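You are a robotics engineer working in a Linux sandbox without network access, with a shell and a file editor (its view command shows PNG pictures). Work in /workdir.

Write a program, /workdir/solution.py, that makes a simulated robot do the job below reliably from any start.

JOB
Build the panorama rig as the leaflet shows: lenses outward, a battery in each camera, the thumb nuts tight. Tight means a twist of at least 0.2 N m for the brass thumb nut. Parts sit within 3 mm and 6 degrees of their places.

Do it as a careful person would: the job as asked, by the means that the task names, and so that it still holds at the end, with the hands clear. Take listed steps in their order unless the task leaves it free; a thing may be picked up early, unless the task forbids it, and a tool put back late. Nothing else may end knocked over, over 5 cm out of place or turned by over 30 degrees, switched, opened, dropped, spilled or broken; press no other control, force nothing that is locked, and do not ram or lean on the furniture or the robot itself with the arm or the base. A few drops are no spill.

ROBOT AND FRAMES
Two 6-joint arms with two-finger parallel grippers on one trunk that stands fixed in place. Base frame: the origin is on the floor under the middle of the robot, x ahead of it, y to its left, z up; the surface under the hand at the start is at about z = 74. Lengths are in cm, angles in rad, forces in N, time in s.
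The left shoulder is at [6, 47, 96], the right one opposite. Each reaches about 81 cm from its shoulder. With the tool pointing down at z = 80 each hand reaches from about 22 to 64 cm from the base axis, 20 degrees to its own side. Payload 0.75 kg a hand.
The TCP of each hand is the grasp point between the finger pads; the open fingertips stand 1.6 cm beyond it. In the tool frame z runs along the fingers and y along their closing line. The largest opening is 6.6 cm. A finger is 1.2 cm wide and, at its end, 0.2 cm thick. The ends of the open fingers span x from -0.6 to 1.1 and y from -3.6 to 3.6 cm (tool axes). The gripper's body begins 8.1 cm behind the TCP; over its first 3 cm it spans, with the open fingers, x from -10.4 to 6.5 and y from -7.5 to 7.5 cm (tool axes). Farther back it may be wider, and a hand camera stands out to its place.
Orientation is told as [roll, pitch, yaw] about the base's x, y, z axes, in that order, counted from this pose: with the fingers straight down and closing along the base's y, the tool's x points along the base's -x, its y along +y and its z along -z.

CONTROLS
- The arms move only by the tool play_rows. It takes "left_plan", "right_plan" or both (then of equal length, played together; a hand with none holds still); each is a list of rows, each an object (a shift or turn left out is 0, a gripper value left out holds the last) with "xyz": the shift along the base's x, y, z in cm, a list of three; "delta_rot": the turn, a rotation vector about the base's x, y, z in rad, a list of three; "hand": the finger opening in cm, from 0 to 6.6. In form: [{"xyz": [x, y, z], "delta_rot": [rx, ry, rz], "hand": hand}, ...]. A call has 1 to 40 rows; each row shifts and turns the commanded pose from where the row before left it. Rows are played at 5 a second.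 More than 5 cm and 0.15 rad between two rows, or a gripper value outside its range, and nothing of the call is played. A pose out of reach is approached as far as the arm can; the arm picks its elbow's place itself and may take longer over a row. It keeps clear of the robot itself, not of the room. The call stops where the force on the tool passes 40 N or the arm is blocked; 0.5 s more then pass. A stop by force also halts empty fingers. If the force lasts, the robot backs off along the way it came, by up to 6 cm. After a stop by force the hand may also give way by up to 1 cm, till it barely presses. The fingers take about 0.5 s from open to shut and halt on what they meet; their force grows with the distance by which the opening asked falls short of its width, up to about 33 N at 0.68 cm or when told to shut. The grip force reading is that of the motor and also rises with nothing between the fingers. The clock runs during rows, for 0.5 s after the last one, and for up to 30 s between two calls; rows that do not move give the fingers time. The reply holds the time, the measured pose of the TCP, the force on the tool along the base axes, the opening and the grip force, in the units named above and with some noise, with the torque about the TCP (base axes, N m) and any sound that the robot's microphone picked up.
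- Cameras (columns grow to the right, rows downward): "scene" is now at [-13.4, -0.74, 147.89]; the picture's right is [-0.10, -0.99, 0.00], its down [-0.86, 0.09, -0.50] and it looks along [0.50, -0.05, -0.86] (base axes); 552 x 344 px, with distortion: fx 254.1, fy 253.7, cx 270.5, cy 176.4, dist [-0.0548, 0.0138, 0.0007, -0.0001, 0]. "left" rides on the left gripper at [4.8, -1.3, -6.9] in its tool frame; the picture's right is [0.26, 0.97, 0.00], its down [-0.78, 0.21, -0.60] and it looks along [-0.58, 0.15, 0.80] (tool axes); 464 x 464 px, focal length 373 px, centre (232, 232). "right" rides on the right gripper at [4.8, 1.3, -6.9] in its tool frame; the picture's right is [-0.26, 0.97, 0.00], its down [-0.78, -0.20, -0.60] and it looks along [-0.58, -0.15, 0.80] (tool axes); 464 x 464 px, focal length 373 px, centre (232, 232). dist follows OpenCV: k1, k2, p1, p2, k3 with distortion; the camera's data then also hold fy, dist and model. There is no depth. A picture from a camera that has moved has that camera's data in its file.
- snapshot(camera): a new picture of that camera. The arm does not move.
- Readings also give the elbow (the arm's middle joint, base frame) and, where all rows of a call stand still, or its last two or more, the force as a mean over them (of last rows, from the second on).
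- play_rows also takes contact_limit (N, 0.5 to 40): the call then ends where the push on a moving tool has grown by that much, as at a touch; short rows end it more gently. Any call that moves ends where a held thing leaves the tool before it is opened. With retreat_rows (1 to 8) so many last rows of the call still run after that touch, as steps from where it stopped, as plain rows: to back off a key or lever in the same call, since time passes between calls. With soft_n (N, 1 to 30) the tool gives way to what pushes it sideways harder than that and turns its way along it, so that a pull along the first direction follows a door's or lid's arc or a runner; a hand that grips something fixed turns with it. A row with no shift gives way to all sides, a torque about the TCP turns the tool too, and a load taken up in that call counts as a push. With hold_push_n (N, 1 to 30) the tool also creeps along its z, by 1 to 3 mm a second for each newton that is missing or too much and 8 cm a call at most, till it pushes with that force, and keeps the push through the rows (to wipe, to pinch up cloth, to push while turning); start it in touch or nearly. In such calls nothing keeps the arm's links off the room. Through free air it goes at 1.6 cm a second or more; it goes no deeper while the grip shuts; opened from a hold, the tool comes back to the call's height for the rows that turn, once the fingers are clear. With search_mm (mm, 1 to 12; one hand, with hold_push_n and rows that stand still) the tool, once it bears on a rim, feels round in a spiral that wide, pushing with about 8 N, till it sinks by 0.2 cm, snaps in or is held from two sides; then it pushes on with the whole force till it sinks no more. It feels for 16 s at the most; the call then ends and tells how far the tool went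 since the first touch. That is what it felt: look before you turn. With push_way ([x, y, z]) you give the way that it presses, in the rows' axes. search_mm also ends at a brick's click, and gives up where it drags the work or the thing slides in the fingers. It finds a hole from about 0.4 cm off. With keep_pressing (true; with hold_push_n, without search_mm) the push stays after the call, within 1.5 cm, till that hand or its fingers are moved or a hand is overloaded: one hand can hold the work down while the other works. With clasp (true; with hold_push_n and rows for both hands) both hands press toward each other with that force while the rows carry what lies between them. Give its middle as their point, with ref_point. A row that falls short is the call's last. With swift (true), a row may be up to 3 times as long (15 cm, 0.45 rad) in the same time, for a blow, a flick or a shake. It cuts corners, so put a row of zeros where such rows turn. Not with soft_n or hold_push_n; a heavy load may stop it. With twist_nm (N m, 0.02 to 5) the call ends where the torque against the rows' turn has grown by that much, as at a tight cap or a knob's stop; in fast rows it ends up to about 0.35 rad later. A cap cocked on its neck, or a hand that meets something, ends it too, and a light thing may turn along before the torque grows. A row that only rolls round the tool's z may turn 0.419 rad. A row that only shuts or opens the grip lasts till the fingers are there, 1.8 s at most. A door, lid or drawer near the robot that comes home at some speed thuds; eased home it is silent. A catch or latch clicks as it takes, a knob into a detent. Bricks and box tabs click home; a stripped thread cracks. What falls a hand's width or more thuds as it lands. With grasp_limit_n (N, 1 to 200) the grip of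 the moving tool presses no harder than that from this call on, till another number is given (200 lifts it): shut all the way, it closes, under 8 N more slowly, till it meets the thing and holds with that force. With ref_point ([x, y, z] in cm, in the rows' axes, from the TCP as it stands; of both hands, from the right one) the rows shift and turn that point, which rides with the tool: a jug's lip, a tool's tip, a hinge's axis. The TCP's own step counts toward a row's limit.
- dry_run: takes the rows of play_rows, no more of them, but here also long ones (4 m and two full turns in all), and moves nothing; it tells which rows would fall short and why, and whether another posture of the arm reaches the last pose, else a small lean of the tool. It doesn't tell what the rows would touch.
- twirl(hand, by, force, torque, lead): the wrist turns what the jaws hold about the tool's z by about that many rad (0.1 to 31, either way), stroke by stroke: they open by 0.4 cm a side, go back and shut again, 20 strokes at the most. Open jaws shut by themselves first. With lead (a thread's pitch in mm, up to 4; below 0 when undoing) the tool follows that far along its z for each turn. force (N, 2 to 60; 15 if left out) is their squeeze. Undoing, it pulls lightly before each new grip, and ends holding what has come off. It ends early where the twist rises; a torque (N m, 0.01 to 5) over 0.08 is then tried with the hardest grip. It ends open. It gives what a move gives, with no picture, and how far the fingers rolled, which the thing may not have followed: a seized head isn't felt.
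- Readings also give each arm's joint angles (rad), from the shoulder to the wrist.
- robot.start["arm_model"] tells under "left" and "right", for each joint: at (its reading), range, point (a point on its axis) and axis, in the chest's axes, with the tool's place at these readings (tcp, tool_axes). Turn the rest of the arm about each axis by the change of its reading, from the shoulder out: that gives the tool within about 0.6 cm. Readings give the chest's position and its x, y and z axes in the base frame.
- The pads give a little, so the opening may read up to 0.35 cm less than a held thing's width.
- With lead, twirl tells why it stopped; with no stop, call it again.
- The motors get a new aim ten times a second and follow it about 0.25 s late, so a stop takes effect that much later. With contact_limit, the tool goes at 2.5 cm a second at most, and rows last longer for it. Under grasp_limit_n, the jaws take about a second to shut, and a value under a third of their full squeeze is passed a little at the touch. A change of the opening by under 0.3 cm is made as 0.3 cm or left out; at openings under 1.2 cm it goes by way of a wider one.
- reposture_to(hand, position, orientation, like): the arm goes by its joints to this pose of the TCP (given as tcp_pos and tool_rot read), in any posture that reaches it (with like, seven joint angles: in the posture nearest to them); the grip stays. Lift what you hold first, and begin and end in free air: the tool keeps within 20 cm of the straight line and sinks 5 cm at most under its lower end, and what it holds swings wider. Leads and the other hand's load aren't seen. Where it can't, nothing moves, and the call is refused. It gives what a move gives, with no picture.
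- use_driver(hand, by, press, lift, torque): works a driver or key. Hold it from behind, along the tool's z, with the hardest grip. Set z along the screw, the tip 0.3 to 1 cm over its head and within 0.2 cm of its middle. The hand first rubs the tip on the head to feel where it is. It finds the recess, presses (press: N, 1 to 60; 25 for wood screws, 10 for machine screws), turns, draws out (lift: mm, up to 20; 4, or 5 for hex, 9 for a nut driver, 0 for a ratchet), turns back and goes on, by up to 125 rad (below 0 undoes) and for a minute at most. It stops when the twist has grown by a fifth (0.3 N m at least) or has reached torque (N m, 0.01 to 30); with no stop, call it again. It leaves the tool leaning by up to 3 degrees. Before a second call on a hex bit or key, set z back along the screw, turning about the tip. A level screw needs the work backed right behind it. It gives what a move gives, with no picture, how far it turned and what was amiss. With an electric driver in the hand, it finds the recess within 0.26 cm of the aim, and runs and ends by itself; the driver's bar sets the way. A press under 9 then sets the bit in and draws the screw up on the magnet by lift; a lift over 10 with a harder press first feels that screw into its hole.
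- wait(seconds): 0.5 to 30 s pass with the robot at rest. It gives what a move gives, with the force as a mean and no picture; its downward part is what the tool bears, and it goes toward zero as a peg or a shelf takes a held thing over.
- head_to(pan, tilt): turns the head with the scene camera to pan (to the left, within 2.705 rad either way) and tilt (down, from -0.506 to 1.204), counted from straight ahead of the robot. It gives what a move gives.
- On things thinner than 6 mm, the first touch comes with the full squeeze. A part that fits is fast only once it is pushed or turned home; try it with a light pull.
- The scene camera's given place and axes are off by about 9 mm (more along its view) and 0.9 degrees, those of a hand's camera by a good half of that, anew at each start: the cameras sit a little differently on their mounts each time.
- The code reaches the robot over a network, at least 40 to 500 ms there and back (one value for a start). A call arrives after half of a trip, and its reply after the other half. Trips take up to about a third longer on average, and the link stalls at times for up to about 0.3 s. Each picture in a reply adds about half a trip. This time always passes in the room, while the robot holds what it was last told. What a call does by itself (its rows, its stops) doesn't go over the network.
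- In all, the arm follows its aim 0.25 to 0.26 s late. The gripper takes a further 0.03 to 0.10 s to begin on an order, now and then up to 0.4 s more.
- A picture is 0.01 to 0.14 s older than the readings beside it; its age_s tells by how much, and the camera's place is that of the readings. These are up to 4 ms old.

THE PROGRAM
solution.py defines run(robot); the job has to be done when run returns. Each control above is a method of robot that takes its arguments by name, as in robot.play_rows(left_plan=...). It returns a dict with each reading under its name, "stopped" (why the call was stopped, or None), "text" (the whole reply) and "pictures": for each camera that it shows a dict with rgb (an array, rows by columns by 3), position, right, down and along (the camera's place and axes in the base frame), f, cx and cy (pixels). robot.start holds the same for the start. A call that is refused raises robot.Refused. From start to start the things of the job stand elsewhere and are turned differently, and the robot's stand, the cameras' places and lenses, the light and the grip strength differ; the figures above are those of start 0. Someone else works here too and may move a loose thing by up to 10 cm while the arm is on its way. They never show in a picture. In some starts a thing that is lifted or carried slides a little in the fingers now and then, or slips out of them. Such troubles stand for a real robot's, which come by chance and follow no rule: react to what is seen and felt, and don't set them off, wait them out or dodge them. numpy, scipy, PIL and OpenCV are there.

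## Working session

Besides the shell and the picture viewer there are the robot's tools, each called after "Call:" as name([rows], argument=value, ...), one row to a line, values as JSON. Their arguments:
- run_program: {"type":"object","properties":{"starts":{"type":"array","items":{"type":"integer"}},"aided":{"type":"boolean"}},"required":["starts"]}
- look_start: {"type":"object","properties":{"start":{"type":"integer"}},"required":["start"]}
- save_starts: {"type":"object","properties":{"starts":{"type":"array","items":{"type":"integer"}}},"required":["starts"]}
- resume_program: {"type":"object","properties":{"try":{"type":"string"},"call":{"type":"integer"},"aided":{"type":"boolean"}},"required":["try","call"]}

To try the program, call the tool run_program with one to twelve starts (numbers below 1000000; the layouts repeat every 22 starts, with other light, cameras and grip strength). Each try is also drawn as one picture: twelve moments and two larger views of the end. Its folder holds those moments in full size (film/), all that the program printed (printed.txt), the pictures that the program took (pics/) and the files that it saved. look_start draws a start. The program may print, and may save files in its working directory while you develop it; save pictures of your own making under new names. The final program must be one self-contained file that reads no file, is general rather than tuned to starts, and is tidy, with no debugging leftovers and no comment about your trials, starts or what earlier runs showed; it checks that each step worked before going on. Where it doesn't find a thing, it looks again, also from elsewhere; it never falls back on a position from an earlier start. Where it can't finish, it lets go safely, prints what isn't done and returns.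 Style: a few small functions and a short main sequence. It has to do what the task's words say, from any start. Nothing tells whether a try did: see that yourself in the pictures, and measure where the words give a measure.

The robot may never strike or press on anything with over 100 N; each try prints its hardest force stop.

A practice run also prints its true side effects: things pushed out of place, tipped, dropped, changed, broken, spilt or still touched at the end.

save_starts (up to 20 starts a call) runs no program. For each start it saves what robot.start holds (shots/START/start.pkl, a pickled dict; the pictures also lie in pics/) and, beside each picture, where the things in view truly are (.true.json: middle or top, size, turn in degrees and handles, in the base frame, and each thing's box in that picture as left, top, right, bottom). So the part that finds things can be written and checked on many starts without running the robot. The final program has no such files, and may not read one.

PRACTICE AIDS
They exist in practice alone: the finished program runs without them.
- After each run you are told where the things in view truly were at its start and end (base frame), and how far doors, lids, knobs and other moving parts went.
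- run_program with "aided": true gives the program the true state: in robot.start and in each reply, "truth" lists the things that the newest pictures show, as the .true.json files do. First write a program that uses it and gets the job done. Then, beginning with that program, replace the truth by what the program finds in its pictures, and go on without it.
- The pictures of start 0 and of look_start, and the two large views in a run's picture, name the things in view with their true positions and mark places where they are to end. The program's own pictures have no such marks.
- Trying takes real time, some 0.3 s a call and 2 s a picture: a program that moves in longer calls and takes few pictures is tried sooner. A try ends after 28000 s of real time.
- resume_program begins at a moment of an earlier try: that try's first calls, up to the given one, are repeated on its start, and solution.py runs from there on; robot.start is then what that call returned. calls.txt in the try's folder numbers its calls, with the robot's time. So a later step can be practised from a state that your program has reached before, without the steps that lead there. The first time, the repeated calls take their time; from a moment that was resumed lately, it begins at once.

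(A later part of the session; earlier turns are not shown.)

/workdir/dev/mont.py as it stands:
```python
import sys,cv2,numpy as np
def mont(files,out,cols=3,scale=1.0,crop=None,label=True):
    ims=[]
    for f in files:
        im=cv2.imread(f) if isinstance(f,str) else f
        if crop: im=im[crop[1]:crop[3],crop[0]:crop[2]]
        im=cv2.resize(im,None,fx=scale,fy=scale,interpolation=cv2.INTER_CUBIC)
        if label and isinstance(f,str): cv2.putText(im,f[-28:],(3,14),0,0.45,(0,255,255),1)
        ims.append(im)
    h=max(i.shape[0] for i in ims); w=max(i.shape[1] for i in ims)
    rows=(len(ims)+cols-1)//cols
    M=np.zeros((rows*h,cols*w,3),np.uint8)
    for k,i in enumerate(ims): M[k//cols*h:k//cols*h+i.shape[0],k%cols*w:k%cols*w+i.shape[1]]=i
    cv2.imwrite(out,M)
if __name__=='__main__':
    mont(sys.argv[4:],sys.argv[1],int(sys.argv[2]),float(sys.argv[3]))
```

View /workdir/view/a.png

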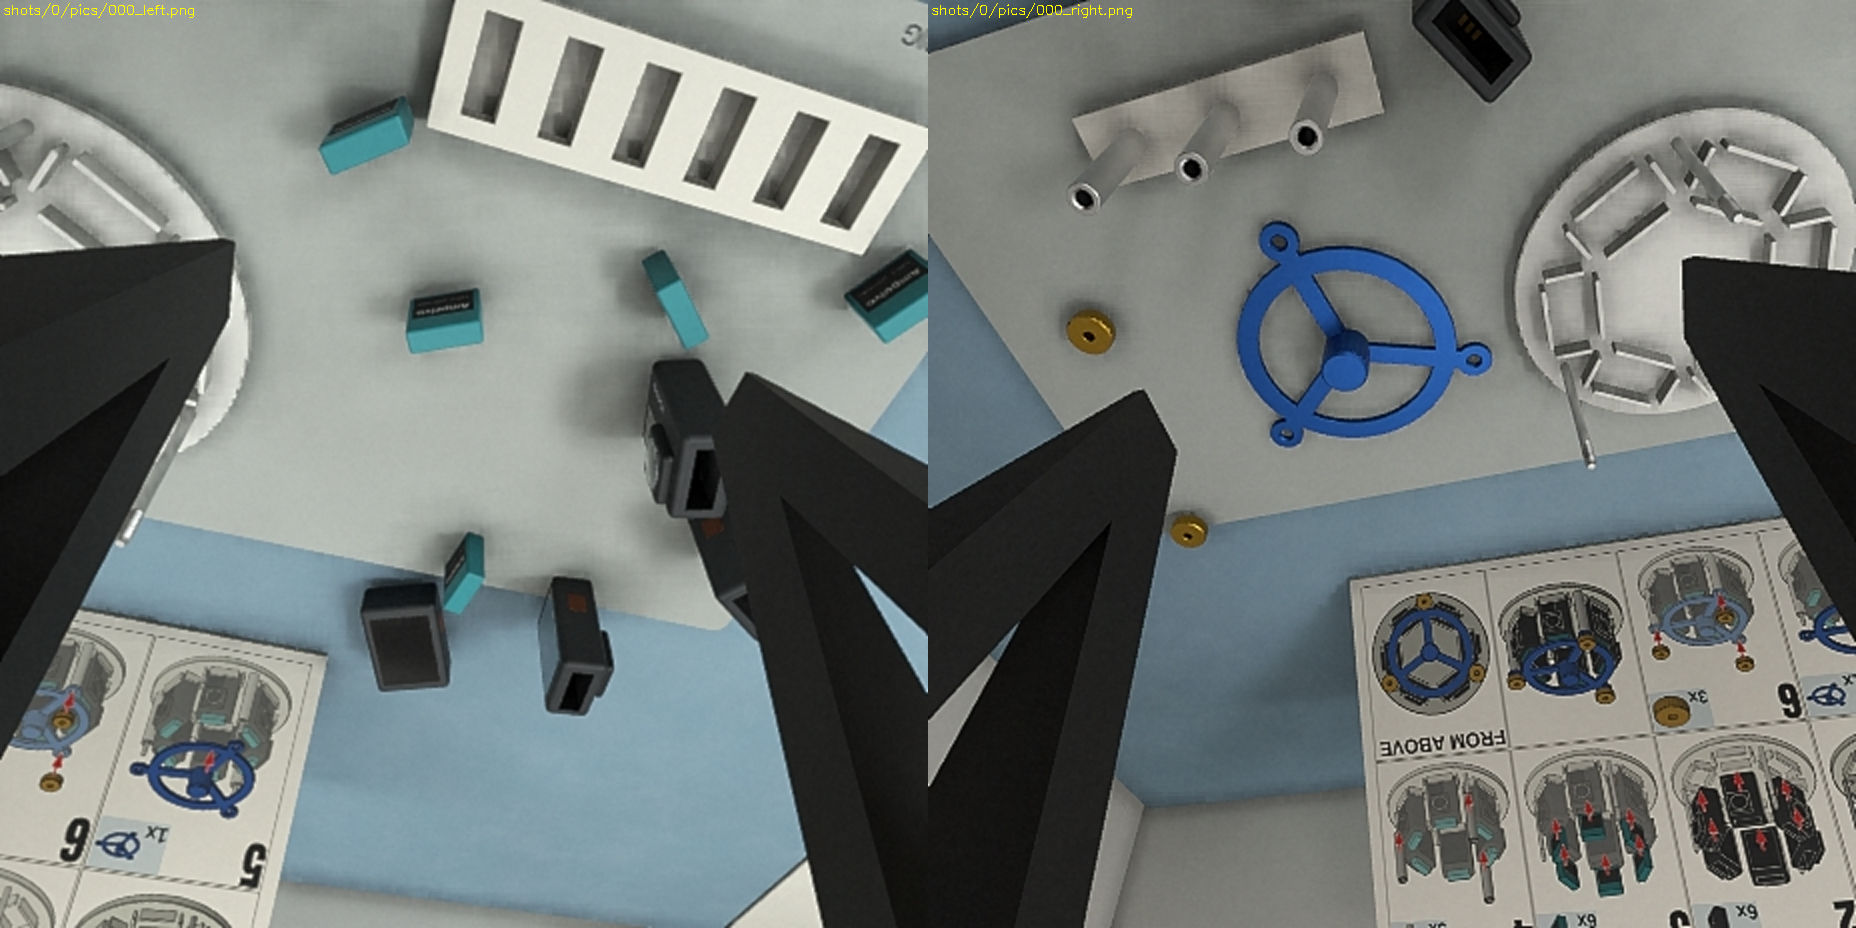

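View /workdir/view/b.png

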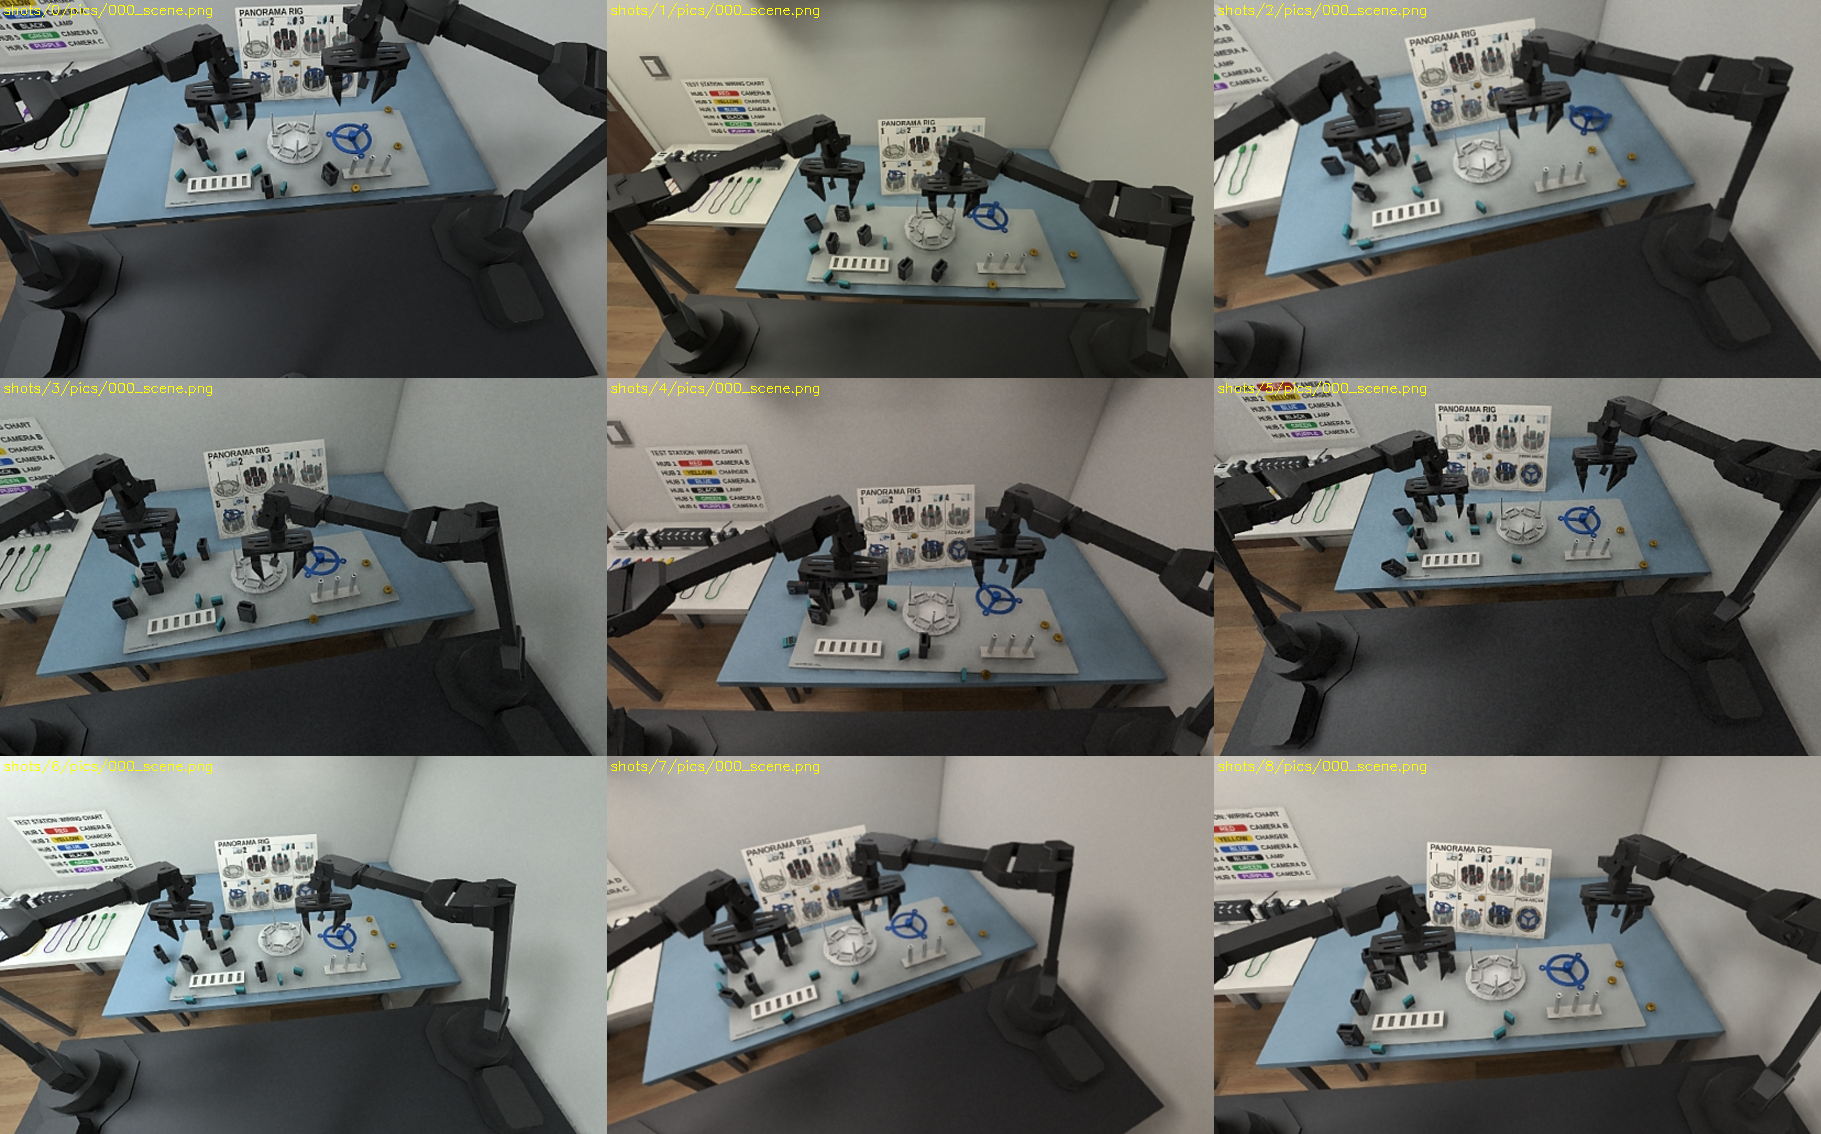

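```bash
cd /workdir; cat > dev/base0.py <<'E'
import numpy as np, cv2, time, pickle, os, sys
from scipy.spatial.transform import Rotation as Rot
R0=np.diag([-1.,1,-1])
def rv(v): return Rot.from_rotvec(v).as_matrix()
def lg(R): return Rot.from_matrix(R).as_rotvec()
def rpy(r): return Rot.from_euler('xyz',r).as_matrix()@R0
LOG=[]
class Arm:
    def __init__(s,robot,side):
        s.robot,s.side=robot,side; s.take(robot.start); s.cp,s.cR=s.p.copy(),s.R.copy()
    def take(s,r):
        s.r=r; s.p=np.array(r[s.side+'_tcp_pos']); s.R=rpy(r[s.side+'_tool_rot']); s.q=np.array(r[s.side+'_joint angles'])
    def go(s,p,R=None,hand=None,step=3.,**kw):
        R=s.cR if R is None else R
        d=np.array(p)-s.cp; w=lg(R@s.cR.T)
        n=int(max(1,np.ceil(np.linalg.norm(d)/step),np.ceil(np.linalg.norm(w)/0.12)))
        row={'xyz':list(d/n),'delta_rot':list(w/n)}
        if hand is not None: row['hand']=hand
        r=s.robot.play_rows(**{s.side+'_plan':[row]*n},**kw); s.take(r); s.cp,s.cR=np.array(p,float),R
        print(s.side,'cmd',np.round(p,2),'err',np.round(s.p-s.cp,2),np.round(np.degrees(lg(s.R@R.T)),2),'F',r[s.side+'_ft_force'],'t',r['time'],r['stopped'],list(r['pictures']))
        return r
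    def snap(s):
        r=s.robot.snapshot(camera=s.side); s.take(r); LOG.append(r); return r
E
cat dev/base0.py - > solution.py <<'E'
def run(robot):
    print(os.getcwd(), os.cpu_count(), sys.version, [a for a in dir(robot) if not a.startswith('_')])
    t=time.process_time(); a=np.random.rand(500,500); [a@a for _ in range(20)]; print('cpu',time.process_time()-t)
    L,R=Arm(robot,'left'),Arm(robot,'right')
    r=L.go([34,25,102],rpy([0,0,0])); print(r['text'])
    r=L.go([34,25,102],rpy([0,0,0]))
    r=L.go([34,25,102],rpy([0,0,0]))
    r=R.go([45,-10,100],rpy([0,-0.6,0.3]))
    r=R.snap(); print(r['text']); print(r.keys())
    r=R.go([58,-8,98],rpy([0,-0.6,0.3])); R.snap()
    r=R.go([60,-5,92],rpy([0,-0.6,0.3])); R.snap()
    r=R.go([60,-12,92],rpy([0,-0.6,0.0])); R.snap()
    r=R.go([42,-12,98],rpy([0,0.0,0.6])); R.snap()
    r=R.go([42,-12,92],rpy([0,0.0,0.6])); R.snap()
    r=R.go([40,-12,92],rpy([0,0.35,0.6])); R.snap()
    r=R.go([30,-17,88],rpy([0,0.0,0.6])); R.snap()
    r=R.go([30,-17,88],rpy([0,0.4,0.6])); R.snap()
    r=R.go([30,-17,100],rpy([0,0.0,0.]),hand=0); R.snap()
    r=robot.head_to(pan=0,tilt=0.85); print(r['text'], r['pictures'].keys())
    pickle.dump(LOG,open('log.pkl','wb'))
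E
```

```text
(no output)
```

Call:
run_program(starts=[0], aided=true)

```text
start 0: the program crashed; ended at 6 s after 5 calls; force stops 0; side effects: none; picture: runs/003_start0/film.png
truly, at the start (base frame, cm): rig base middle [48.0, -7.0, 79.9], turned -90.0 degrees; rig camera middle [45.4, 22.1, 78.1], turned 17.0 degrees; teal battery middle [43.4, 10.4, 76.5], turned 116.0 degrees; rig camera middle [60.5, 22.6, 78.1], turned -173.0 degrees; teal battery middle [37.1, 28.7, 76.5], turned 150.0 degrees; rig camera middle [32.0, -15.6, 78.1], turned -147.0 degrees; teal battery middle [39.8, 19.6, 76.5], turned 48.0 degrees; rig camera middle [51.9, 28.9, 78.1], turned -124.0 degrees; teal battery middle [29.5, -1.9, 76.5], turned 156.0 degrees; rig camera middle [65.3, 13.7, 75.5], turned 113.0 degrees; teal battery middle [58.1, 15.3, 76.5], turned 169.0 degrees; rig camera middle [29.6, 2.9, 78.1], turned -173.0 degrees; teal battery middle [36.8, 5.7, 76.5], turned 126.0 degrees; blue top plate middle [47.0, -26.6, 76.2], turned -78.0 degrees; spacer tube middle [33.5, -23.0, 79.5], turned -90.0 degrees; spacer tube middle [33.5, -28.0, 79.5], turned -90.0 degrees
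truly, at the end (base frame, cm): rig base middle [48.0, -7.0, 79.9], turned -90.0 degrees; rig camera middle [45.4, 22.1, 78.1], turned 17.0 degrees; teal battery middle [43.4, 10.4, 76.5], turned 116.0 degrees; rig camera middle [60.5, 22.6, 78.1], turned -173.0 degrees; teal battery middle [37.1, 28.7, 76.5], turned 150.0 degrees; rig camera middle [32.0, -15.6, 78.1], turned -147.0 degrees; teal battery middle [39.8, 19.6, 76.5], turned 48.0 degrees; rig camera middle [51.9, 28.9, 78.1], turned -124.0 degrees; teal battery middle [29.5, -1.9, 76.5], turned 156.0 degrees; rig camera middle [65.3, 13.7, 75.5], turned 113.0 degrees; teal battery middle [58.1, 15.3, 76.5], turned 169.0 degrees; rig camera middle [29.6, 2.9, 78.1], turned -173.0 degrees; teal battery middle [36.8, 5.7, 76.5], turned 126.0 degrees; blue top plate middle [47.0, -26.6, 76.2], turned -78.0 degrees; spacer tube middle [33.5, -23.0, 79.5], turned -90.0 degrees; spacer tube middle [33.5, -28.0, 79.5], turned -90.0 degrees
/workdir/runs/003_start0 2 3.13.15 (main, Aug  5 2026, 12:25:43) [GCC 15.3.0] ['Refused', 'start']
cpu 0.13432768000000006
left cmd [ 34  25 102] err [ 0.02 -0.24  0.34] [-0.12  0.29  0.4 ] F [6.7, -6.4, 2.3] t 1.9 None []
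time: 1.9
left_tcp_pos: [34.02, 24.76, 102.34]
left_tool_rot: [-0.002, 0.005, 0.007]
left_ft_force: [6.7, -6.4, 2.3]
left_torque: [0.04, -0.04, 0.08]
left_opening: 6.61
left_grip_force: 0.1
left_joint angles: [0.668, 0.003, 0.0, 1.689, 0.005, 1.452, 0.674]
left_elbow: [10.8, 43.2, 125.99]
right_tcp_pos: [30.22, -18.24, 108.16]
right_tool_rot: [-0.014, 0.014, 0.004]
right_ft_force: [0.1, 0.8, -0.4]
right_torque: [0.05, -0.16, -0.04]
right_opening: 6.61
right_grip_force: 0.1
right_joint angles: [0.869, 0.072, 0.0, 1.412, 0.002, 1.677, 0.864]
right_elbow: [11.2, -40.82, 125.49]
left joints allow a turn about the tool's z of: [3.665, -2.269]
chest position: [-0.01, -0.0, 95.99]
chest axes: [[1.0, 0.0, 0.0], [0.0, 1.0, 0.0], [0.0, 0.0, 1.0]]
head pan, tilt: [-0.101, 1.042]
left cmd [ 34  25 102] err [-0.06 -0.2   0.31] [-0.12  0.34  0.29] F [6.9, -7.0, 1.6] t 2.8 None []
left cmd [ 34  25 102] err [-0.07 -0.19  0.31] [-0.12  0.4   0.29] F [6.4, -5.8, 1.2] t 3.6 None []
right cmd [ 45 -10 100] err [-0.33  0.01  0.14] [0.39 0.18 0.81] F [0.8, 1.1, 4.2] t 5.6 None []
Traceback (most recent call last):
  File "solution.py", line 32, in run
    r=R.snap(); print(r['text']); print(r.keys())
  File "solution.py", line 23, in snap
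    r=s.robot.snapshot(camera=s.side); s.take(r); LOG.append(r); return r
                                       ~~~~~~^^^
  File "solution.py", line 12, in take
    s.r=r; s.p=np.array(r[s.side+'_tcp_pos']); s.R=rpy(r[s.side+'_tool_rot']); s.q=np.array(r[s.side+'_joint angles'])
                        ~^^^^^^^^^^^^^^^^^^^
KeyError: 'right_tcp_pos'
```

```bash
cd /workdir; sed -i 's/r=s.robot.snapshot(camera=s.side); s.take(r); LOG.append(r); return r/r=s.robot.snapshot(camera=s.side); LOG.append((s.r,r)); return r/' dev/base0.py solution.py
```

```text
(no output)
```

Call:
run_program(starts=[0], aided=true)

```text
start 0: the program ran to its end; ended at 21 s after 24 calls; force stops 0; side effects: none; picture: runs/004_start0/film.png
truly, at the start (base frame, cm): rig base middle [48.0, -7.0, 79.9], turned -90.0 degrees; rig camera middle [45.4, 22.1, 78.1], turned 17.0 degrees; teal battery middle [43.4, 10.4, 76.5], turned 116.0 degrees; rig camera middle [60.5, 22.6, 78.1], turned -173.0 degrees; teal battery middle [37.1, 28.7, 76.5], turned 150.0 degrees; rig camera middle [32.0, -15.6, 78.1], turned -147.0 degrees; teal battery middle [39.8, 19.6, 76.5], turned 48.0 degrees; rig camera middle [51.9, 28.9, 78.1], turned -124.0 degrees; teal battery middle [29.5, -1.9, 76.5], turned 156.0 degrees; rig camera middle [65.3, 13.7, 75.5], turned 113.0 degrees; teal battery middle [58.1, 15.3, 76.5], turned 169.0 degrees; rig camera middle [29.6, 2.9, 78.1], turned -173.0 degrees; teal battery middle [36.8, 5.7, 76.5], turned 126.0 degrees; blue top plate middle [47.0, -26.6, 76.2], turned -78.0 degrees; spacer tube middle [33.5, -23.0, 79.5], turned -90.0 degrees; spacer tube middle [33.5, -28.0, 79.5], turned -90.0 degrees
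truly, at the end (base frame, cm): rig base middle [48.0, -7.0, 79.9], turned -90.0 degrees; rig camera middle [45.4, 22.1, 78.1], turned 17.0 degrees; teal battery middle [43.4, 10.4, 76.5], turned 116.0 degrees; rig camera middle [60.5, 22.6, 78.1], turned -173.0 degrees; teal battery middle [37.1, 28.7, 76.5], turned 150.0 degrees; rig camera middle [32.0, -15.6, 78.1], turned -147.0 degrees; teal battery middle [39.8, 19.6, 76.5], turned 48.0 degrees; rig camera middle [51.9, 28.9, 78.1], turned -124.0 degrees; teal battery middle [29.5, -1.9, 76.5], turned 156.0 degrees; rig camera middle [65.3, 13.7, 75.5], turned 113.0 degrees; teal battery middle [58.1, 15.3, 76.5], turned 169.0 degrees; rig camera middle [29.6, 2.9, 78.1], turned -173.0 degrees; teal battery middle [36.8, 5.7, 76.5], turned 126.0 degrees; blue top plate middle [47.0, -26.6, 76.2], turned -78.0 degrees; spacer tube middle [33.5, -23.0, 79.5], turned -90.0 degrees; spacer tube middle [33.5, -28.0, 79.5], turned -90.0 degrees
right_tcp_pos: [30.22, -18.24, 108.16]
right_tool_rot: [-0.014, 0.014, 0.004]
right_ft_force: [0.1, 0.8, -0.4]
right_torque: [0.05, -0.16, -0.04]
right_opening: 6.61
right_grip_force: 0.1
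right_joint angles: [0.869, 0.072, 0.0, 1.412, 0.002, 1.677, 0.864]
right_elbow: [11.2, -40.82, 125.49]
left joints allow a turn about the tool's z of: [3.665, -2.269]
chest position: [-0.01, -0.0, 95.99]
chest axes: [[1.0, 0.0, 0.0], [0.0, 1.0, 0.0], [0.0, 0.0, 1.0]]
head pan, tilt: [-0.101, 1.042]
left cmd [ 34  25 102] err [ 0.   -0.22  0.33] [ 0.    0.29 -0.17] F [6.5, -5.4, 0.9] t 2.7 None []
left cmd [ 34  25 102] err [-0.01 -0.21  0.33] [ 0.    0.29 -0.17] F [6.7, -6.7, 2.1] t 3.5 None []
right cmd [ 45 -10 100] err [-0.31 -0.01  0.14] [0.14 0.34 0.79] F [0.5, 1.9, 3.5] t 5.5 None []
taken
dict_keys(['stopped', 'text', 'taken', 'truth', 'pictures'])
right cmd [58 -8 98] err [-0.25 -0.26 -0.78] [-0.24  0.77  0.29] F [-13.1, -9.9, -2.8] t 7.2 None []
right cmd [60 -5 92] err [-0.18 -0.58 -0.85] [-0.38  0.9   0.45] F [-13.6, -13.8, -1.1] t 8.6 None []
right cmd [ 60 -12  92] err [-0.27 -0.11 -2.11] [-0.83  1.48  1.18] F [15.7, 11.9, -0.9] t 9.9 None []
right cmd [ 42 -12  98] err [ 0.02 -0.27 -1.41] [-0.69  1.33 -0.58] F [5.9, 4.9, -1.6] t 12.3 None []
right cmd [ 42 -12  92] err [-0.04 -0.19  0.04] [ 0.57  0.39 -0.23] F [1.3, 1.4, 3.0] t 13.5 None []
right cmd [ 40 -12  92] err [-0.02 -0.42 -0.32] [ 0.5   0.41 -0.24] F [-10.4, -11.7, -1.1] t 14.8 None []
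right cmd [ 30 -17  88] err [-0.12 -0.3  -0.33] [-0.06  1.21  0.11] F [5.6, 6.4, -1.8] t 16.5 None []
right cmd [ 30 -17  88] err [-0.38 -0.29  0.07] [ 0.24  0.02 -0.15] F [-6.5, -6.7, 0.0] t 18.0 None []
right cmd [ 30 -17 100] err [ 0.17 -0.15 -0.42] [-0.52  0.63  0.23] F [5.6, 6.0, 0.8] t 19.9 None []
time: 21.3
left_tcp_pos: [33.93, 24.9, 102.38]
left_tool_rot: [-0.003, 0.002, -0.002]
left_ft_force: [3.4, -4.1, 1.4]
left_torque: [0.06, 0.07, 0.05]
left_opening: 6.61
left_grip_force: 0.0
left_joint angles: [0.667, -0.003, 0.0, 1.698, 0.003, 1.449, 0.663]
left_elbow: [10.6, 43.41, 125.99]
right_tcp_pos: [30.19, -17.14, 99.71]
right_tool_rot: [-0.005, 0.006, 0.0]
right_ft_force: [7.2, 7.0, 1.1]
right_torque: [0.04, 0.03, 0.14]
right_opening: 0.0
right_grip_force: 25.6
right_joint angles: [0.888, 0.106, 0.0, 1.649, 0.002, 1.395, 0.888]
right_elbow: [11.71, -39.92, 125.19]
chest position: [-0.01, -0.0, 95.99]
chest axes: [[1.0, 0.0, 0.0], [0.0, 1.0, 0.0], [0.0, 0.0, 1.0]]
head pan, tilt: [-0.002, 0.848] dict_keys([])
```

```bash
cd /workdir; ls runs/004_start0 runs/004_start0/pics runs/004_start0/film; cat runs/004_start0/calls.txt | head -5; python3 dev/mont.py view/a.png 2 2 $(ls runs/004_start0/pics/*right.png | sed -n 2,5p);python3 dev/mont.py view/b.png 2 2 $(ls runs/004_start0/pics/*right.png | sed -n 6,11p)
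```

```text
runs/004_start0:
calls.txt
film
film.png
log.pkl
pics
printed.txt
solution.py

runs/004_start0/film:
00_0s.png
01_0s.png
02_5s.png
03_5s.png
04_5s.png
05_12s.png
06_12s.png
07_18s.png
08_18s.png
09_18s.png
10_21s.png
11_21s.png

runs/004_start0/pics:
000_left.json
000_left.png
000_right.json
000_right.png
000_scene.json
000_scene.png
006_right.json
006_right.png
008_right.json
008_right.png
010_right.json
010_right.png
012_right.json
012_right.png
015_right.json
015_right.png
017_right.json
017_right.png
019_right.json
019_right.png
021_right.json
021_right.png
024_right.json
024_right.png
026_right.json
026_right.png
1 1.9 s play_rows
2 2.7 s play_rows
3 3.5 s play_rows
4 5.5 s play_rows
5 5.6 s snapshot
```

View /workdir/view/a.png

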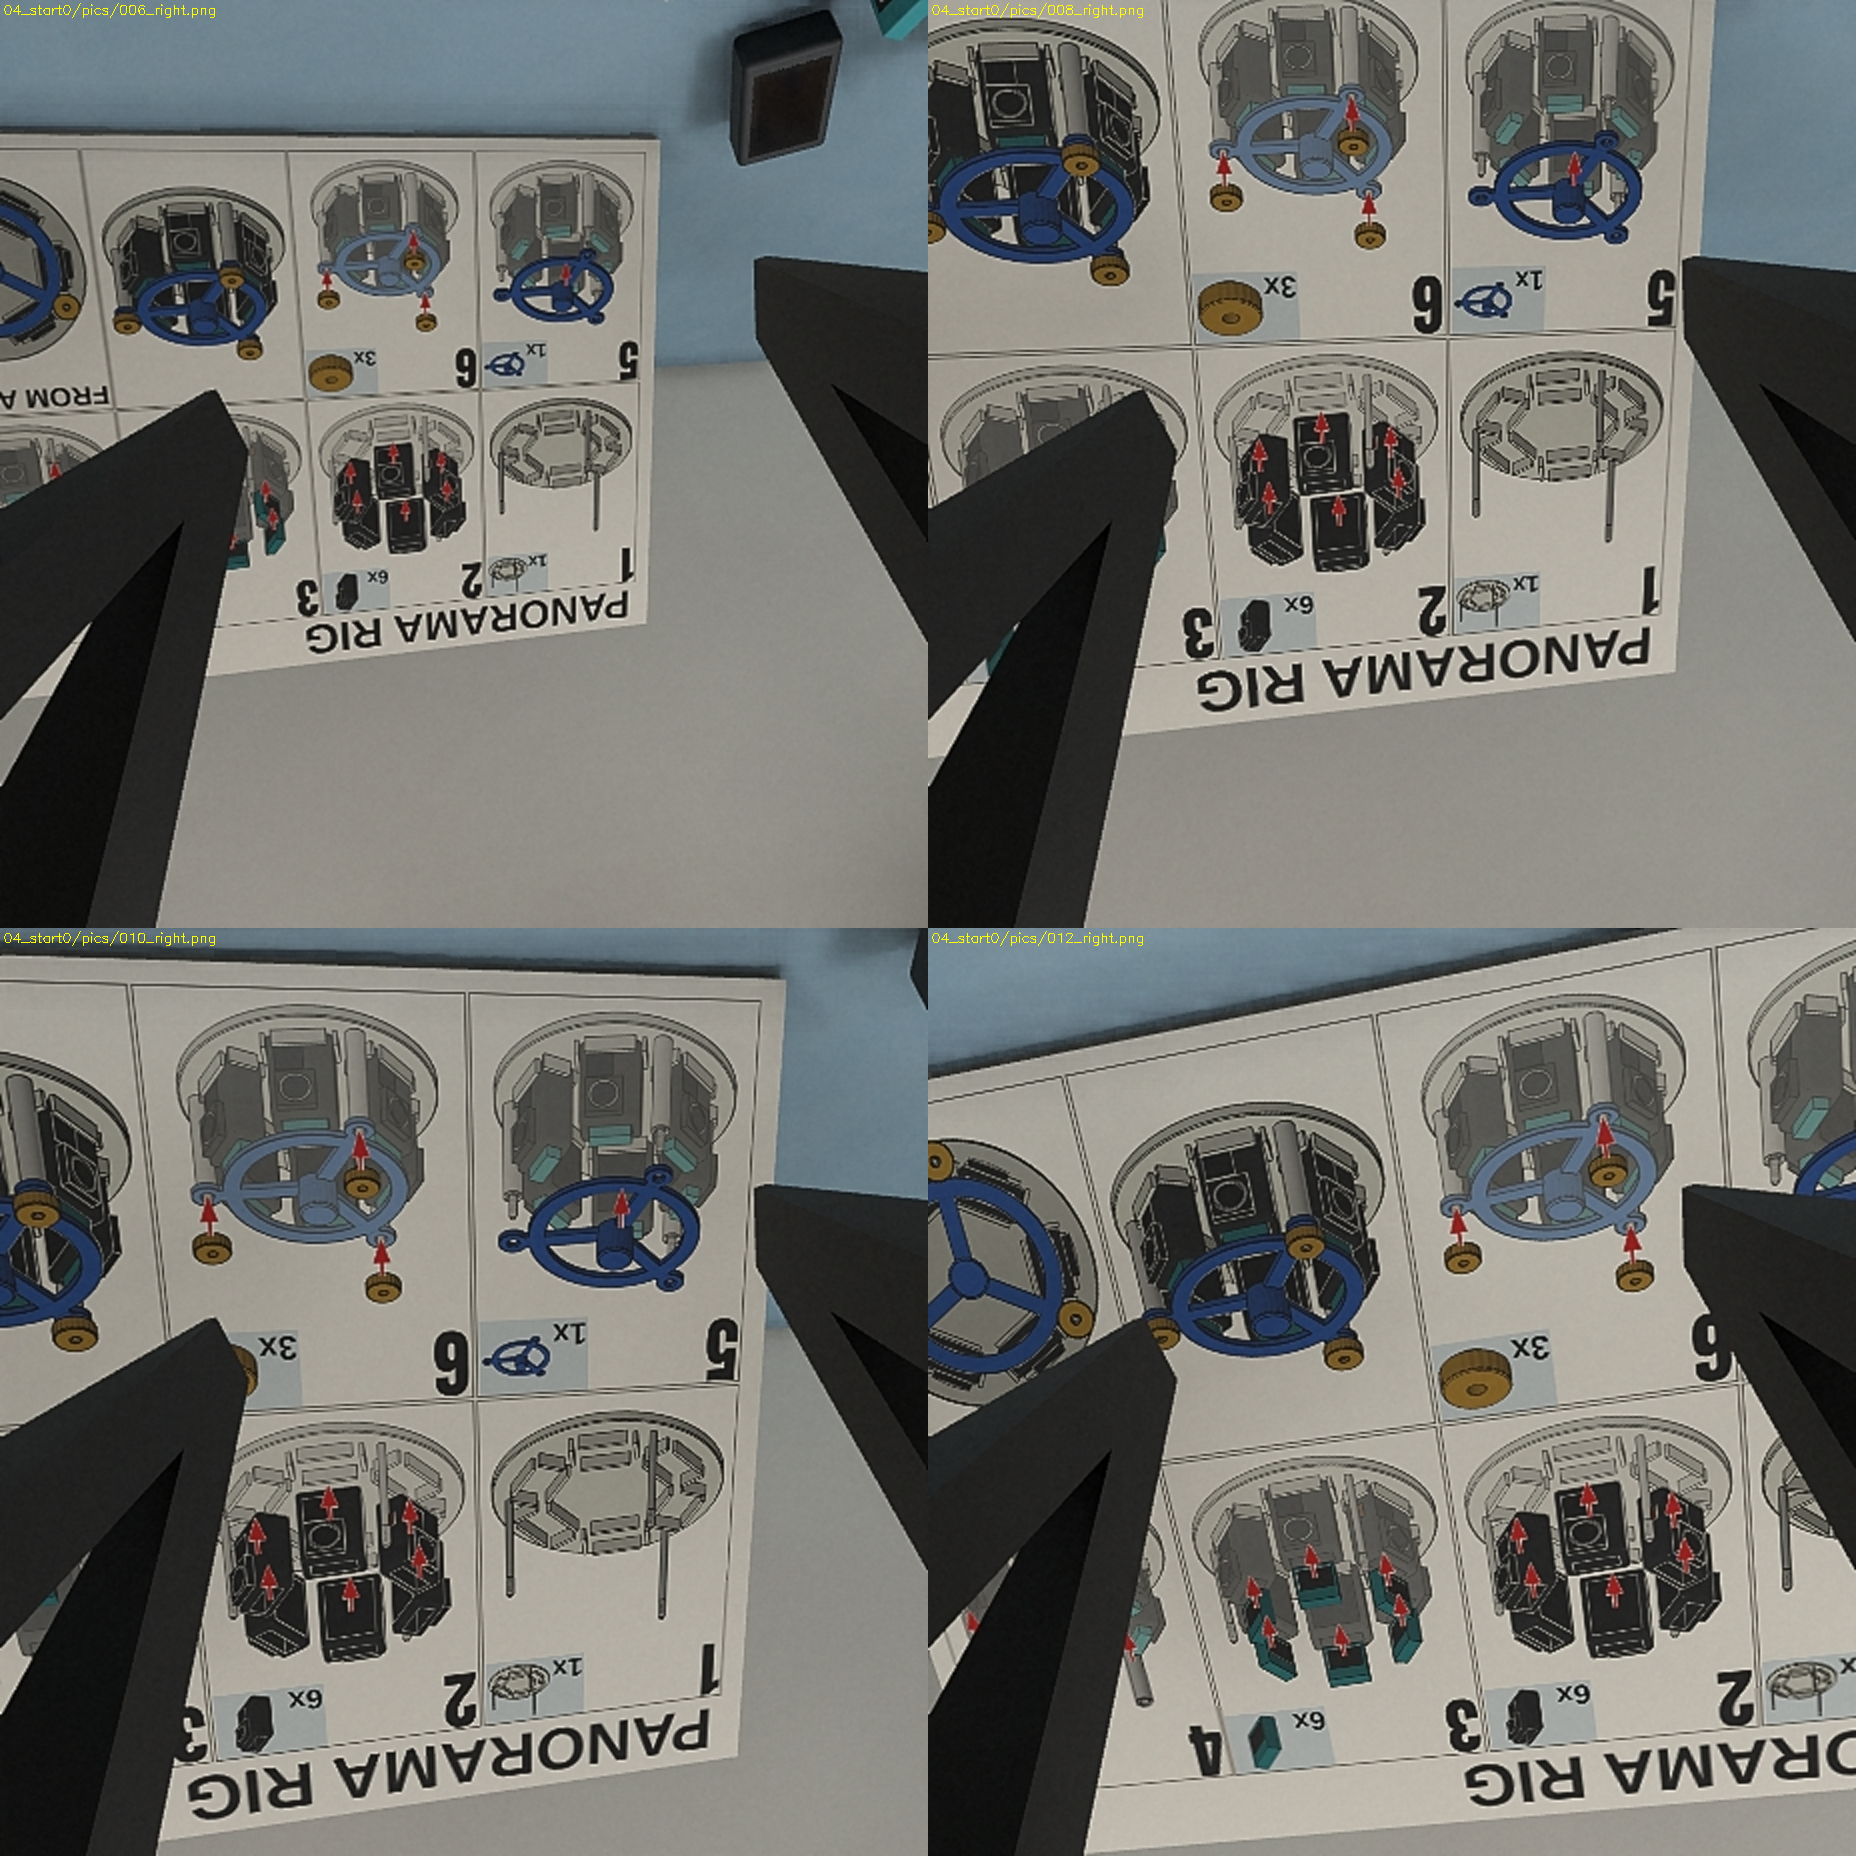

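View /workdir/view/b.png

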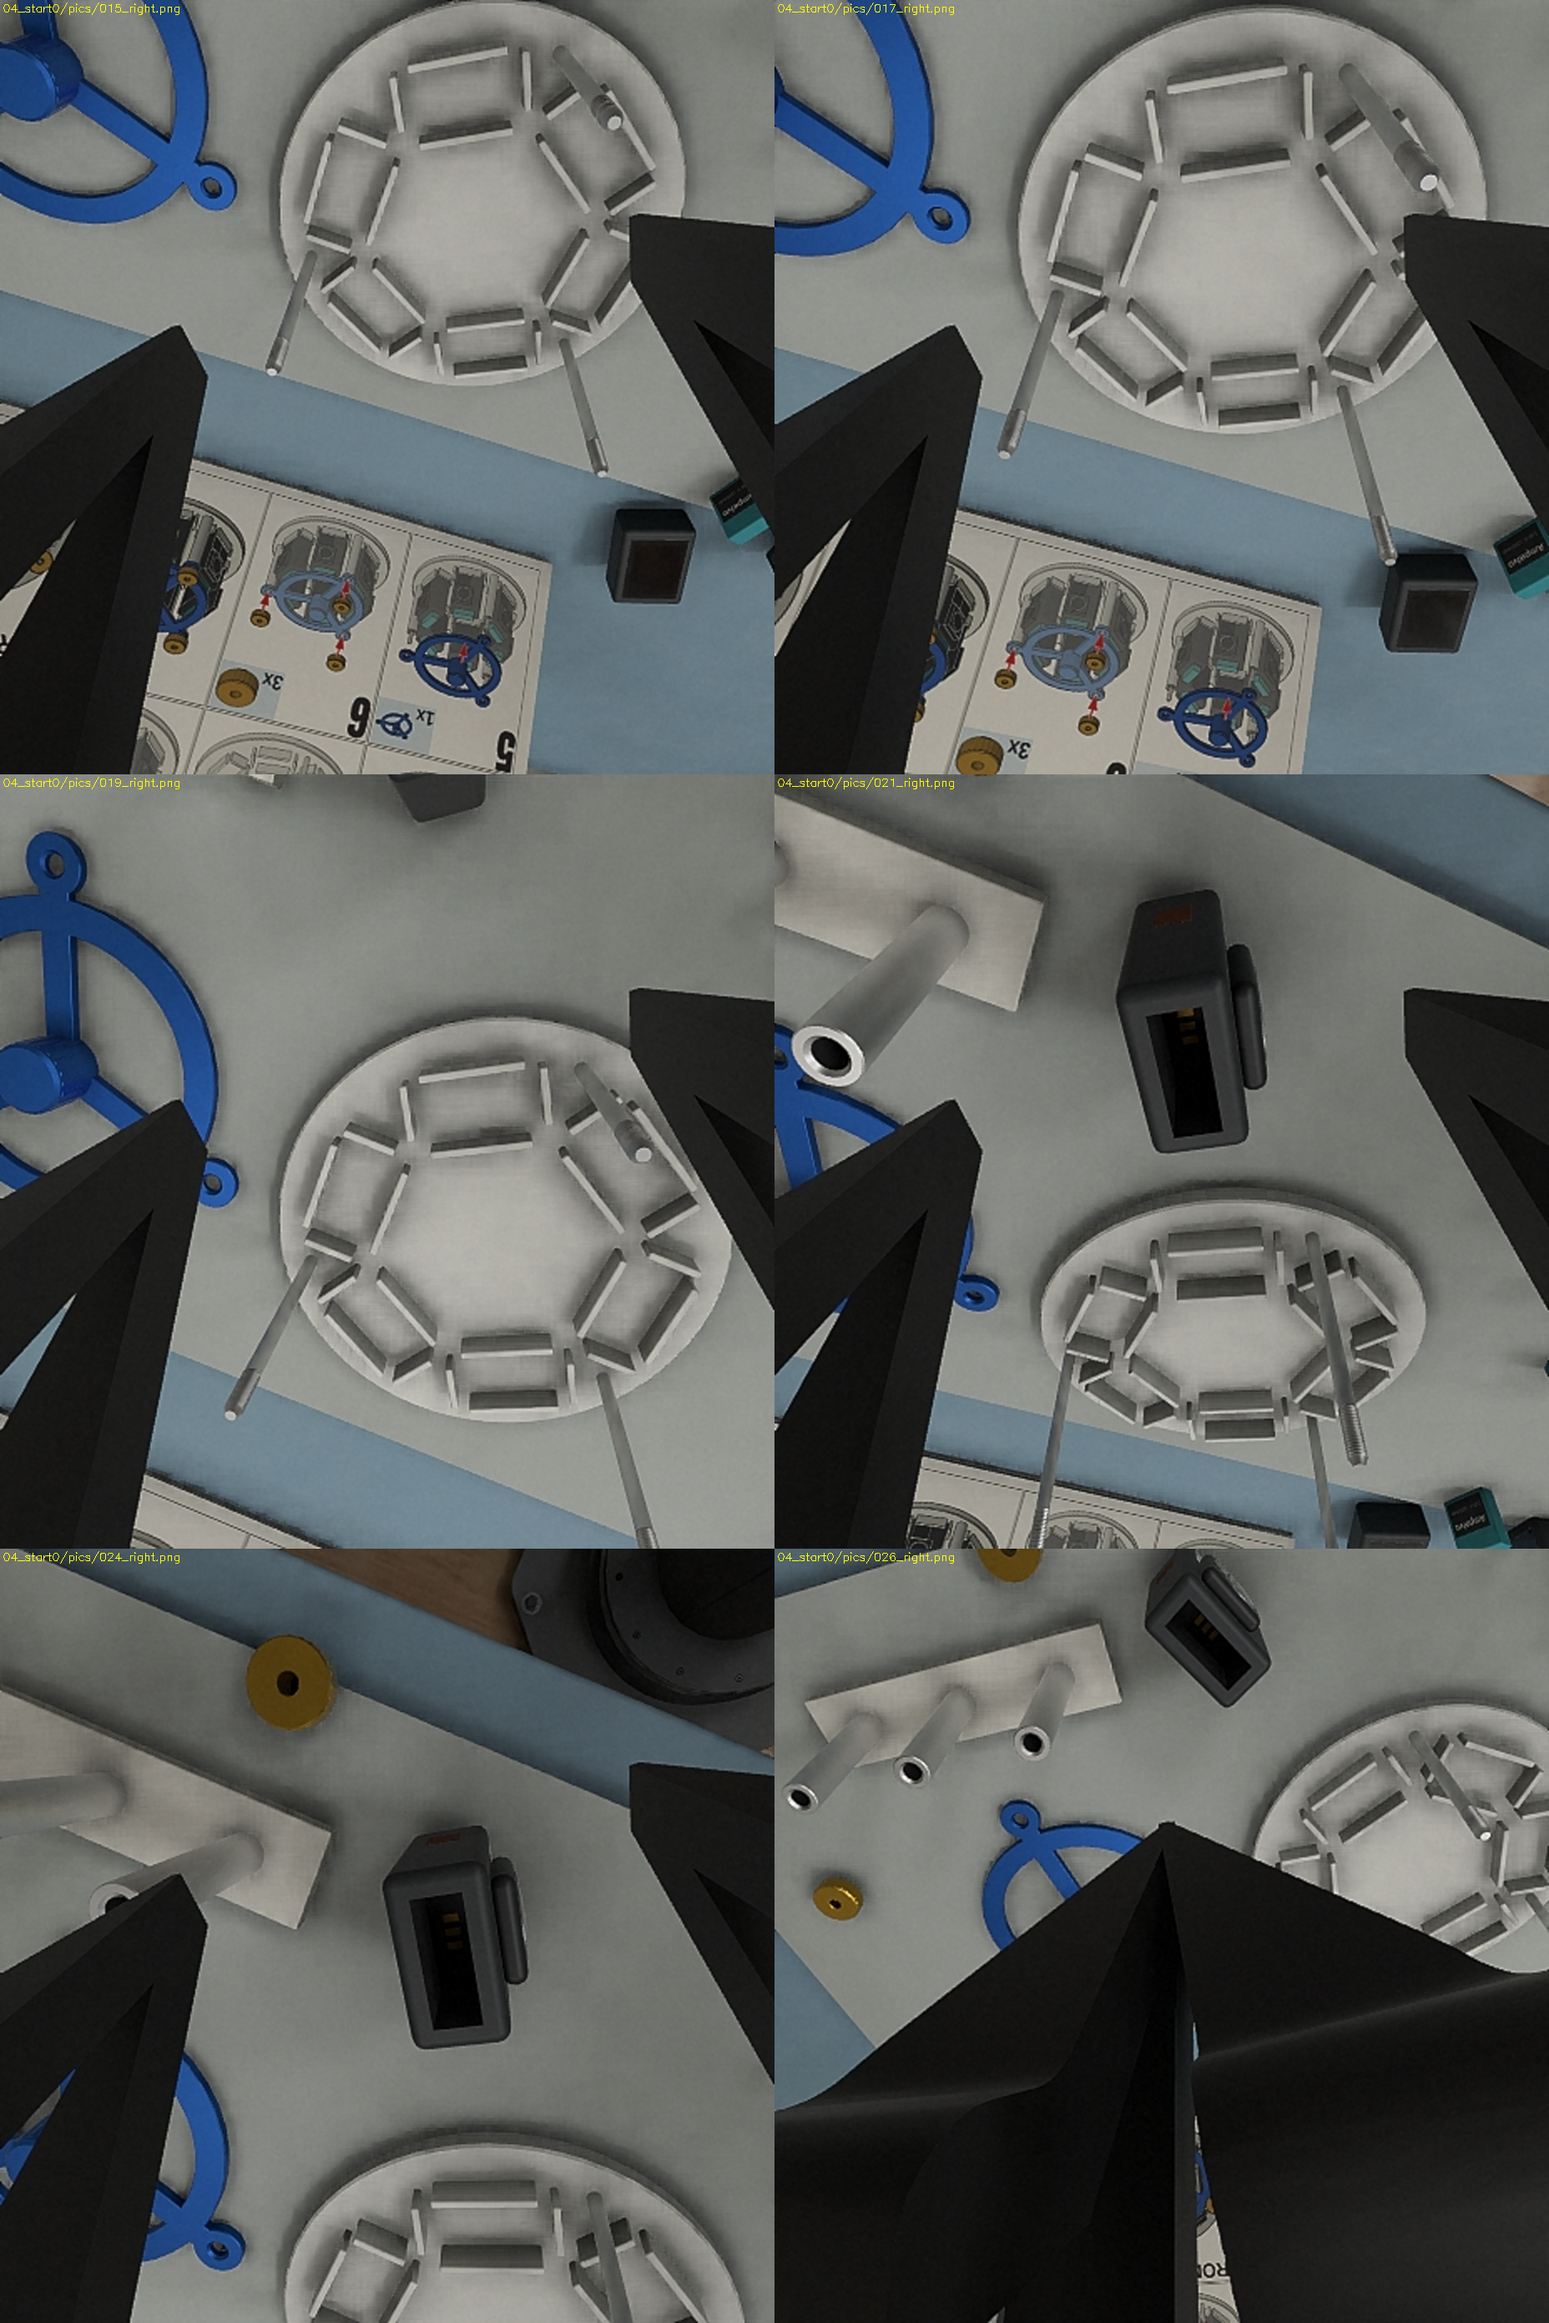

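View /workdir/runs/004_start0/film.png

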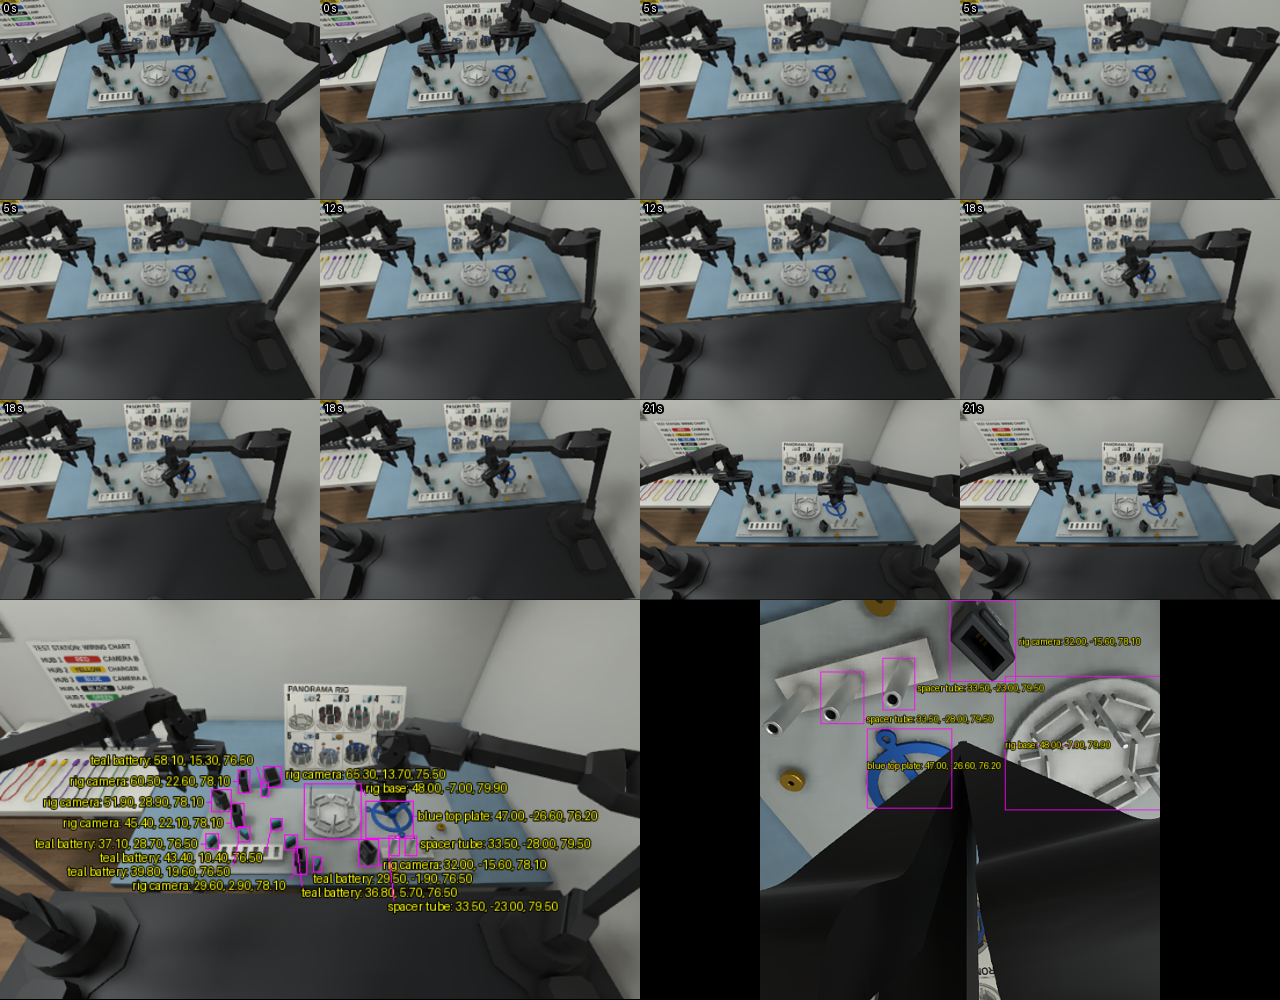

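```bash
cd /workdir; cat > dev/c1.py <<'E'
import pickle,numpy as np
from base0 import *
np.set_printoptions(precision=3,suppress=True,linewidth=200)
for s in range(20):
    d=pickle.load(open(f'shots/{s}/start.pkl','rb'))
    o=[]
    for side in ['left','right']:
        p=d['pictures'][side]; R=rpy(d[side+'_tool_rot']); t=np.array(d[side+'_tcp_pos'])
        Rc=np.array([p['right'],p['down'],p['along']]).T
        o+=[R.T@(p['position']-t), np.degrees(lg(R.T@Rc)).round(1),p['f'],p['cx'],p['rgb'].shape[:2],p.get('dist')]
    p=d['pictures']['scene']
    print(s,*o[:6],'|',*o[6:9],'|',p['f'],p['rgb'].shape[:2],p.get('model'),np.round(p['position'],0),d['chest position'],d['head pan, tilt'])
E
PYTHONPATH=dev python3 dev/c1.py; python3 dev/mont.py view/a.png 5 0.7 shots/{1,2,3,4,5,6,7,8,9,10,11,12,13,14,15,16,17,18,19,0}/pics/000_left.png
```

```text
Traceback (most recent call last):
  File "/workdir/dev/c1.py", line 2, in <module>
    from base0 import *
  File "/workdir/dev/base0.py", line 1, in <module>
    import numpy as np, cv2, time, pickle, os, sys
ModuleNotFoundError: No module named 'cv2'
```

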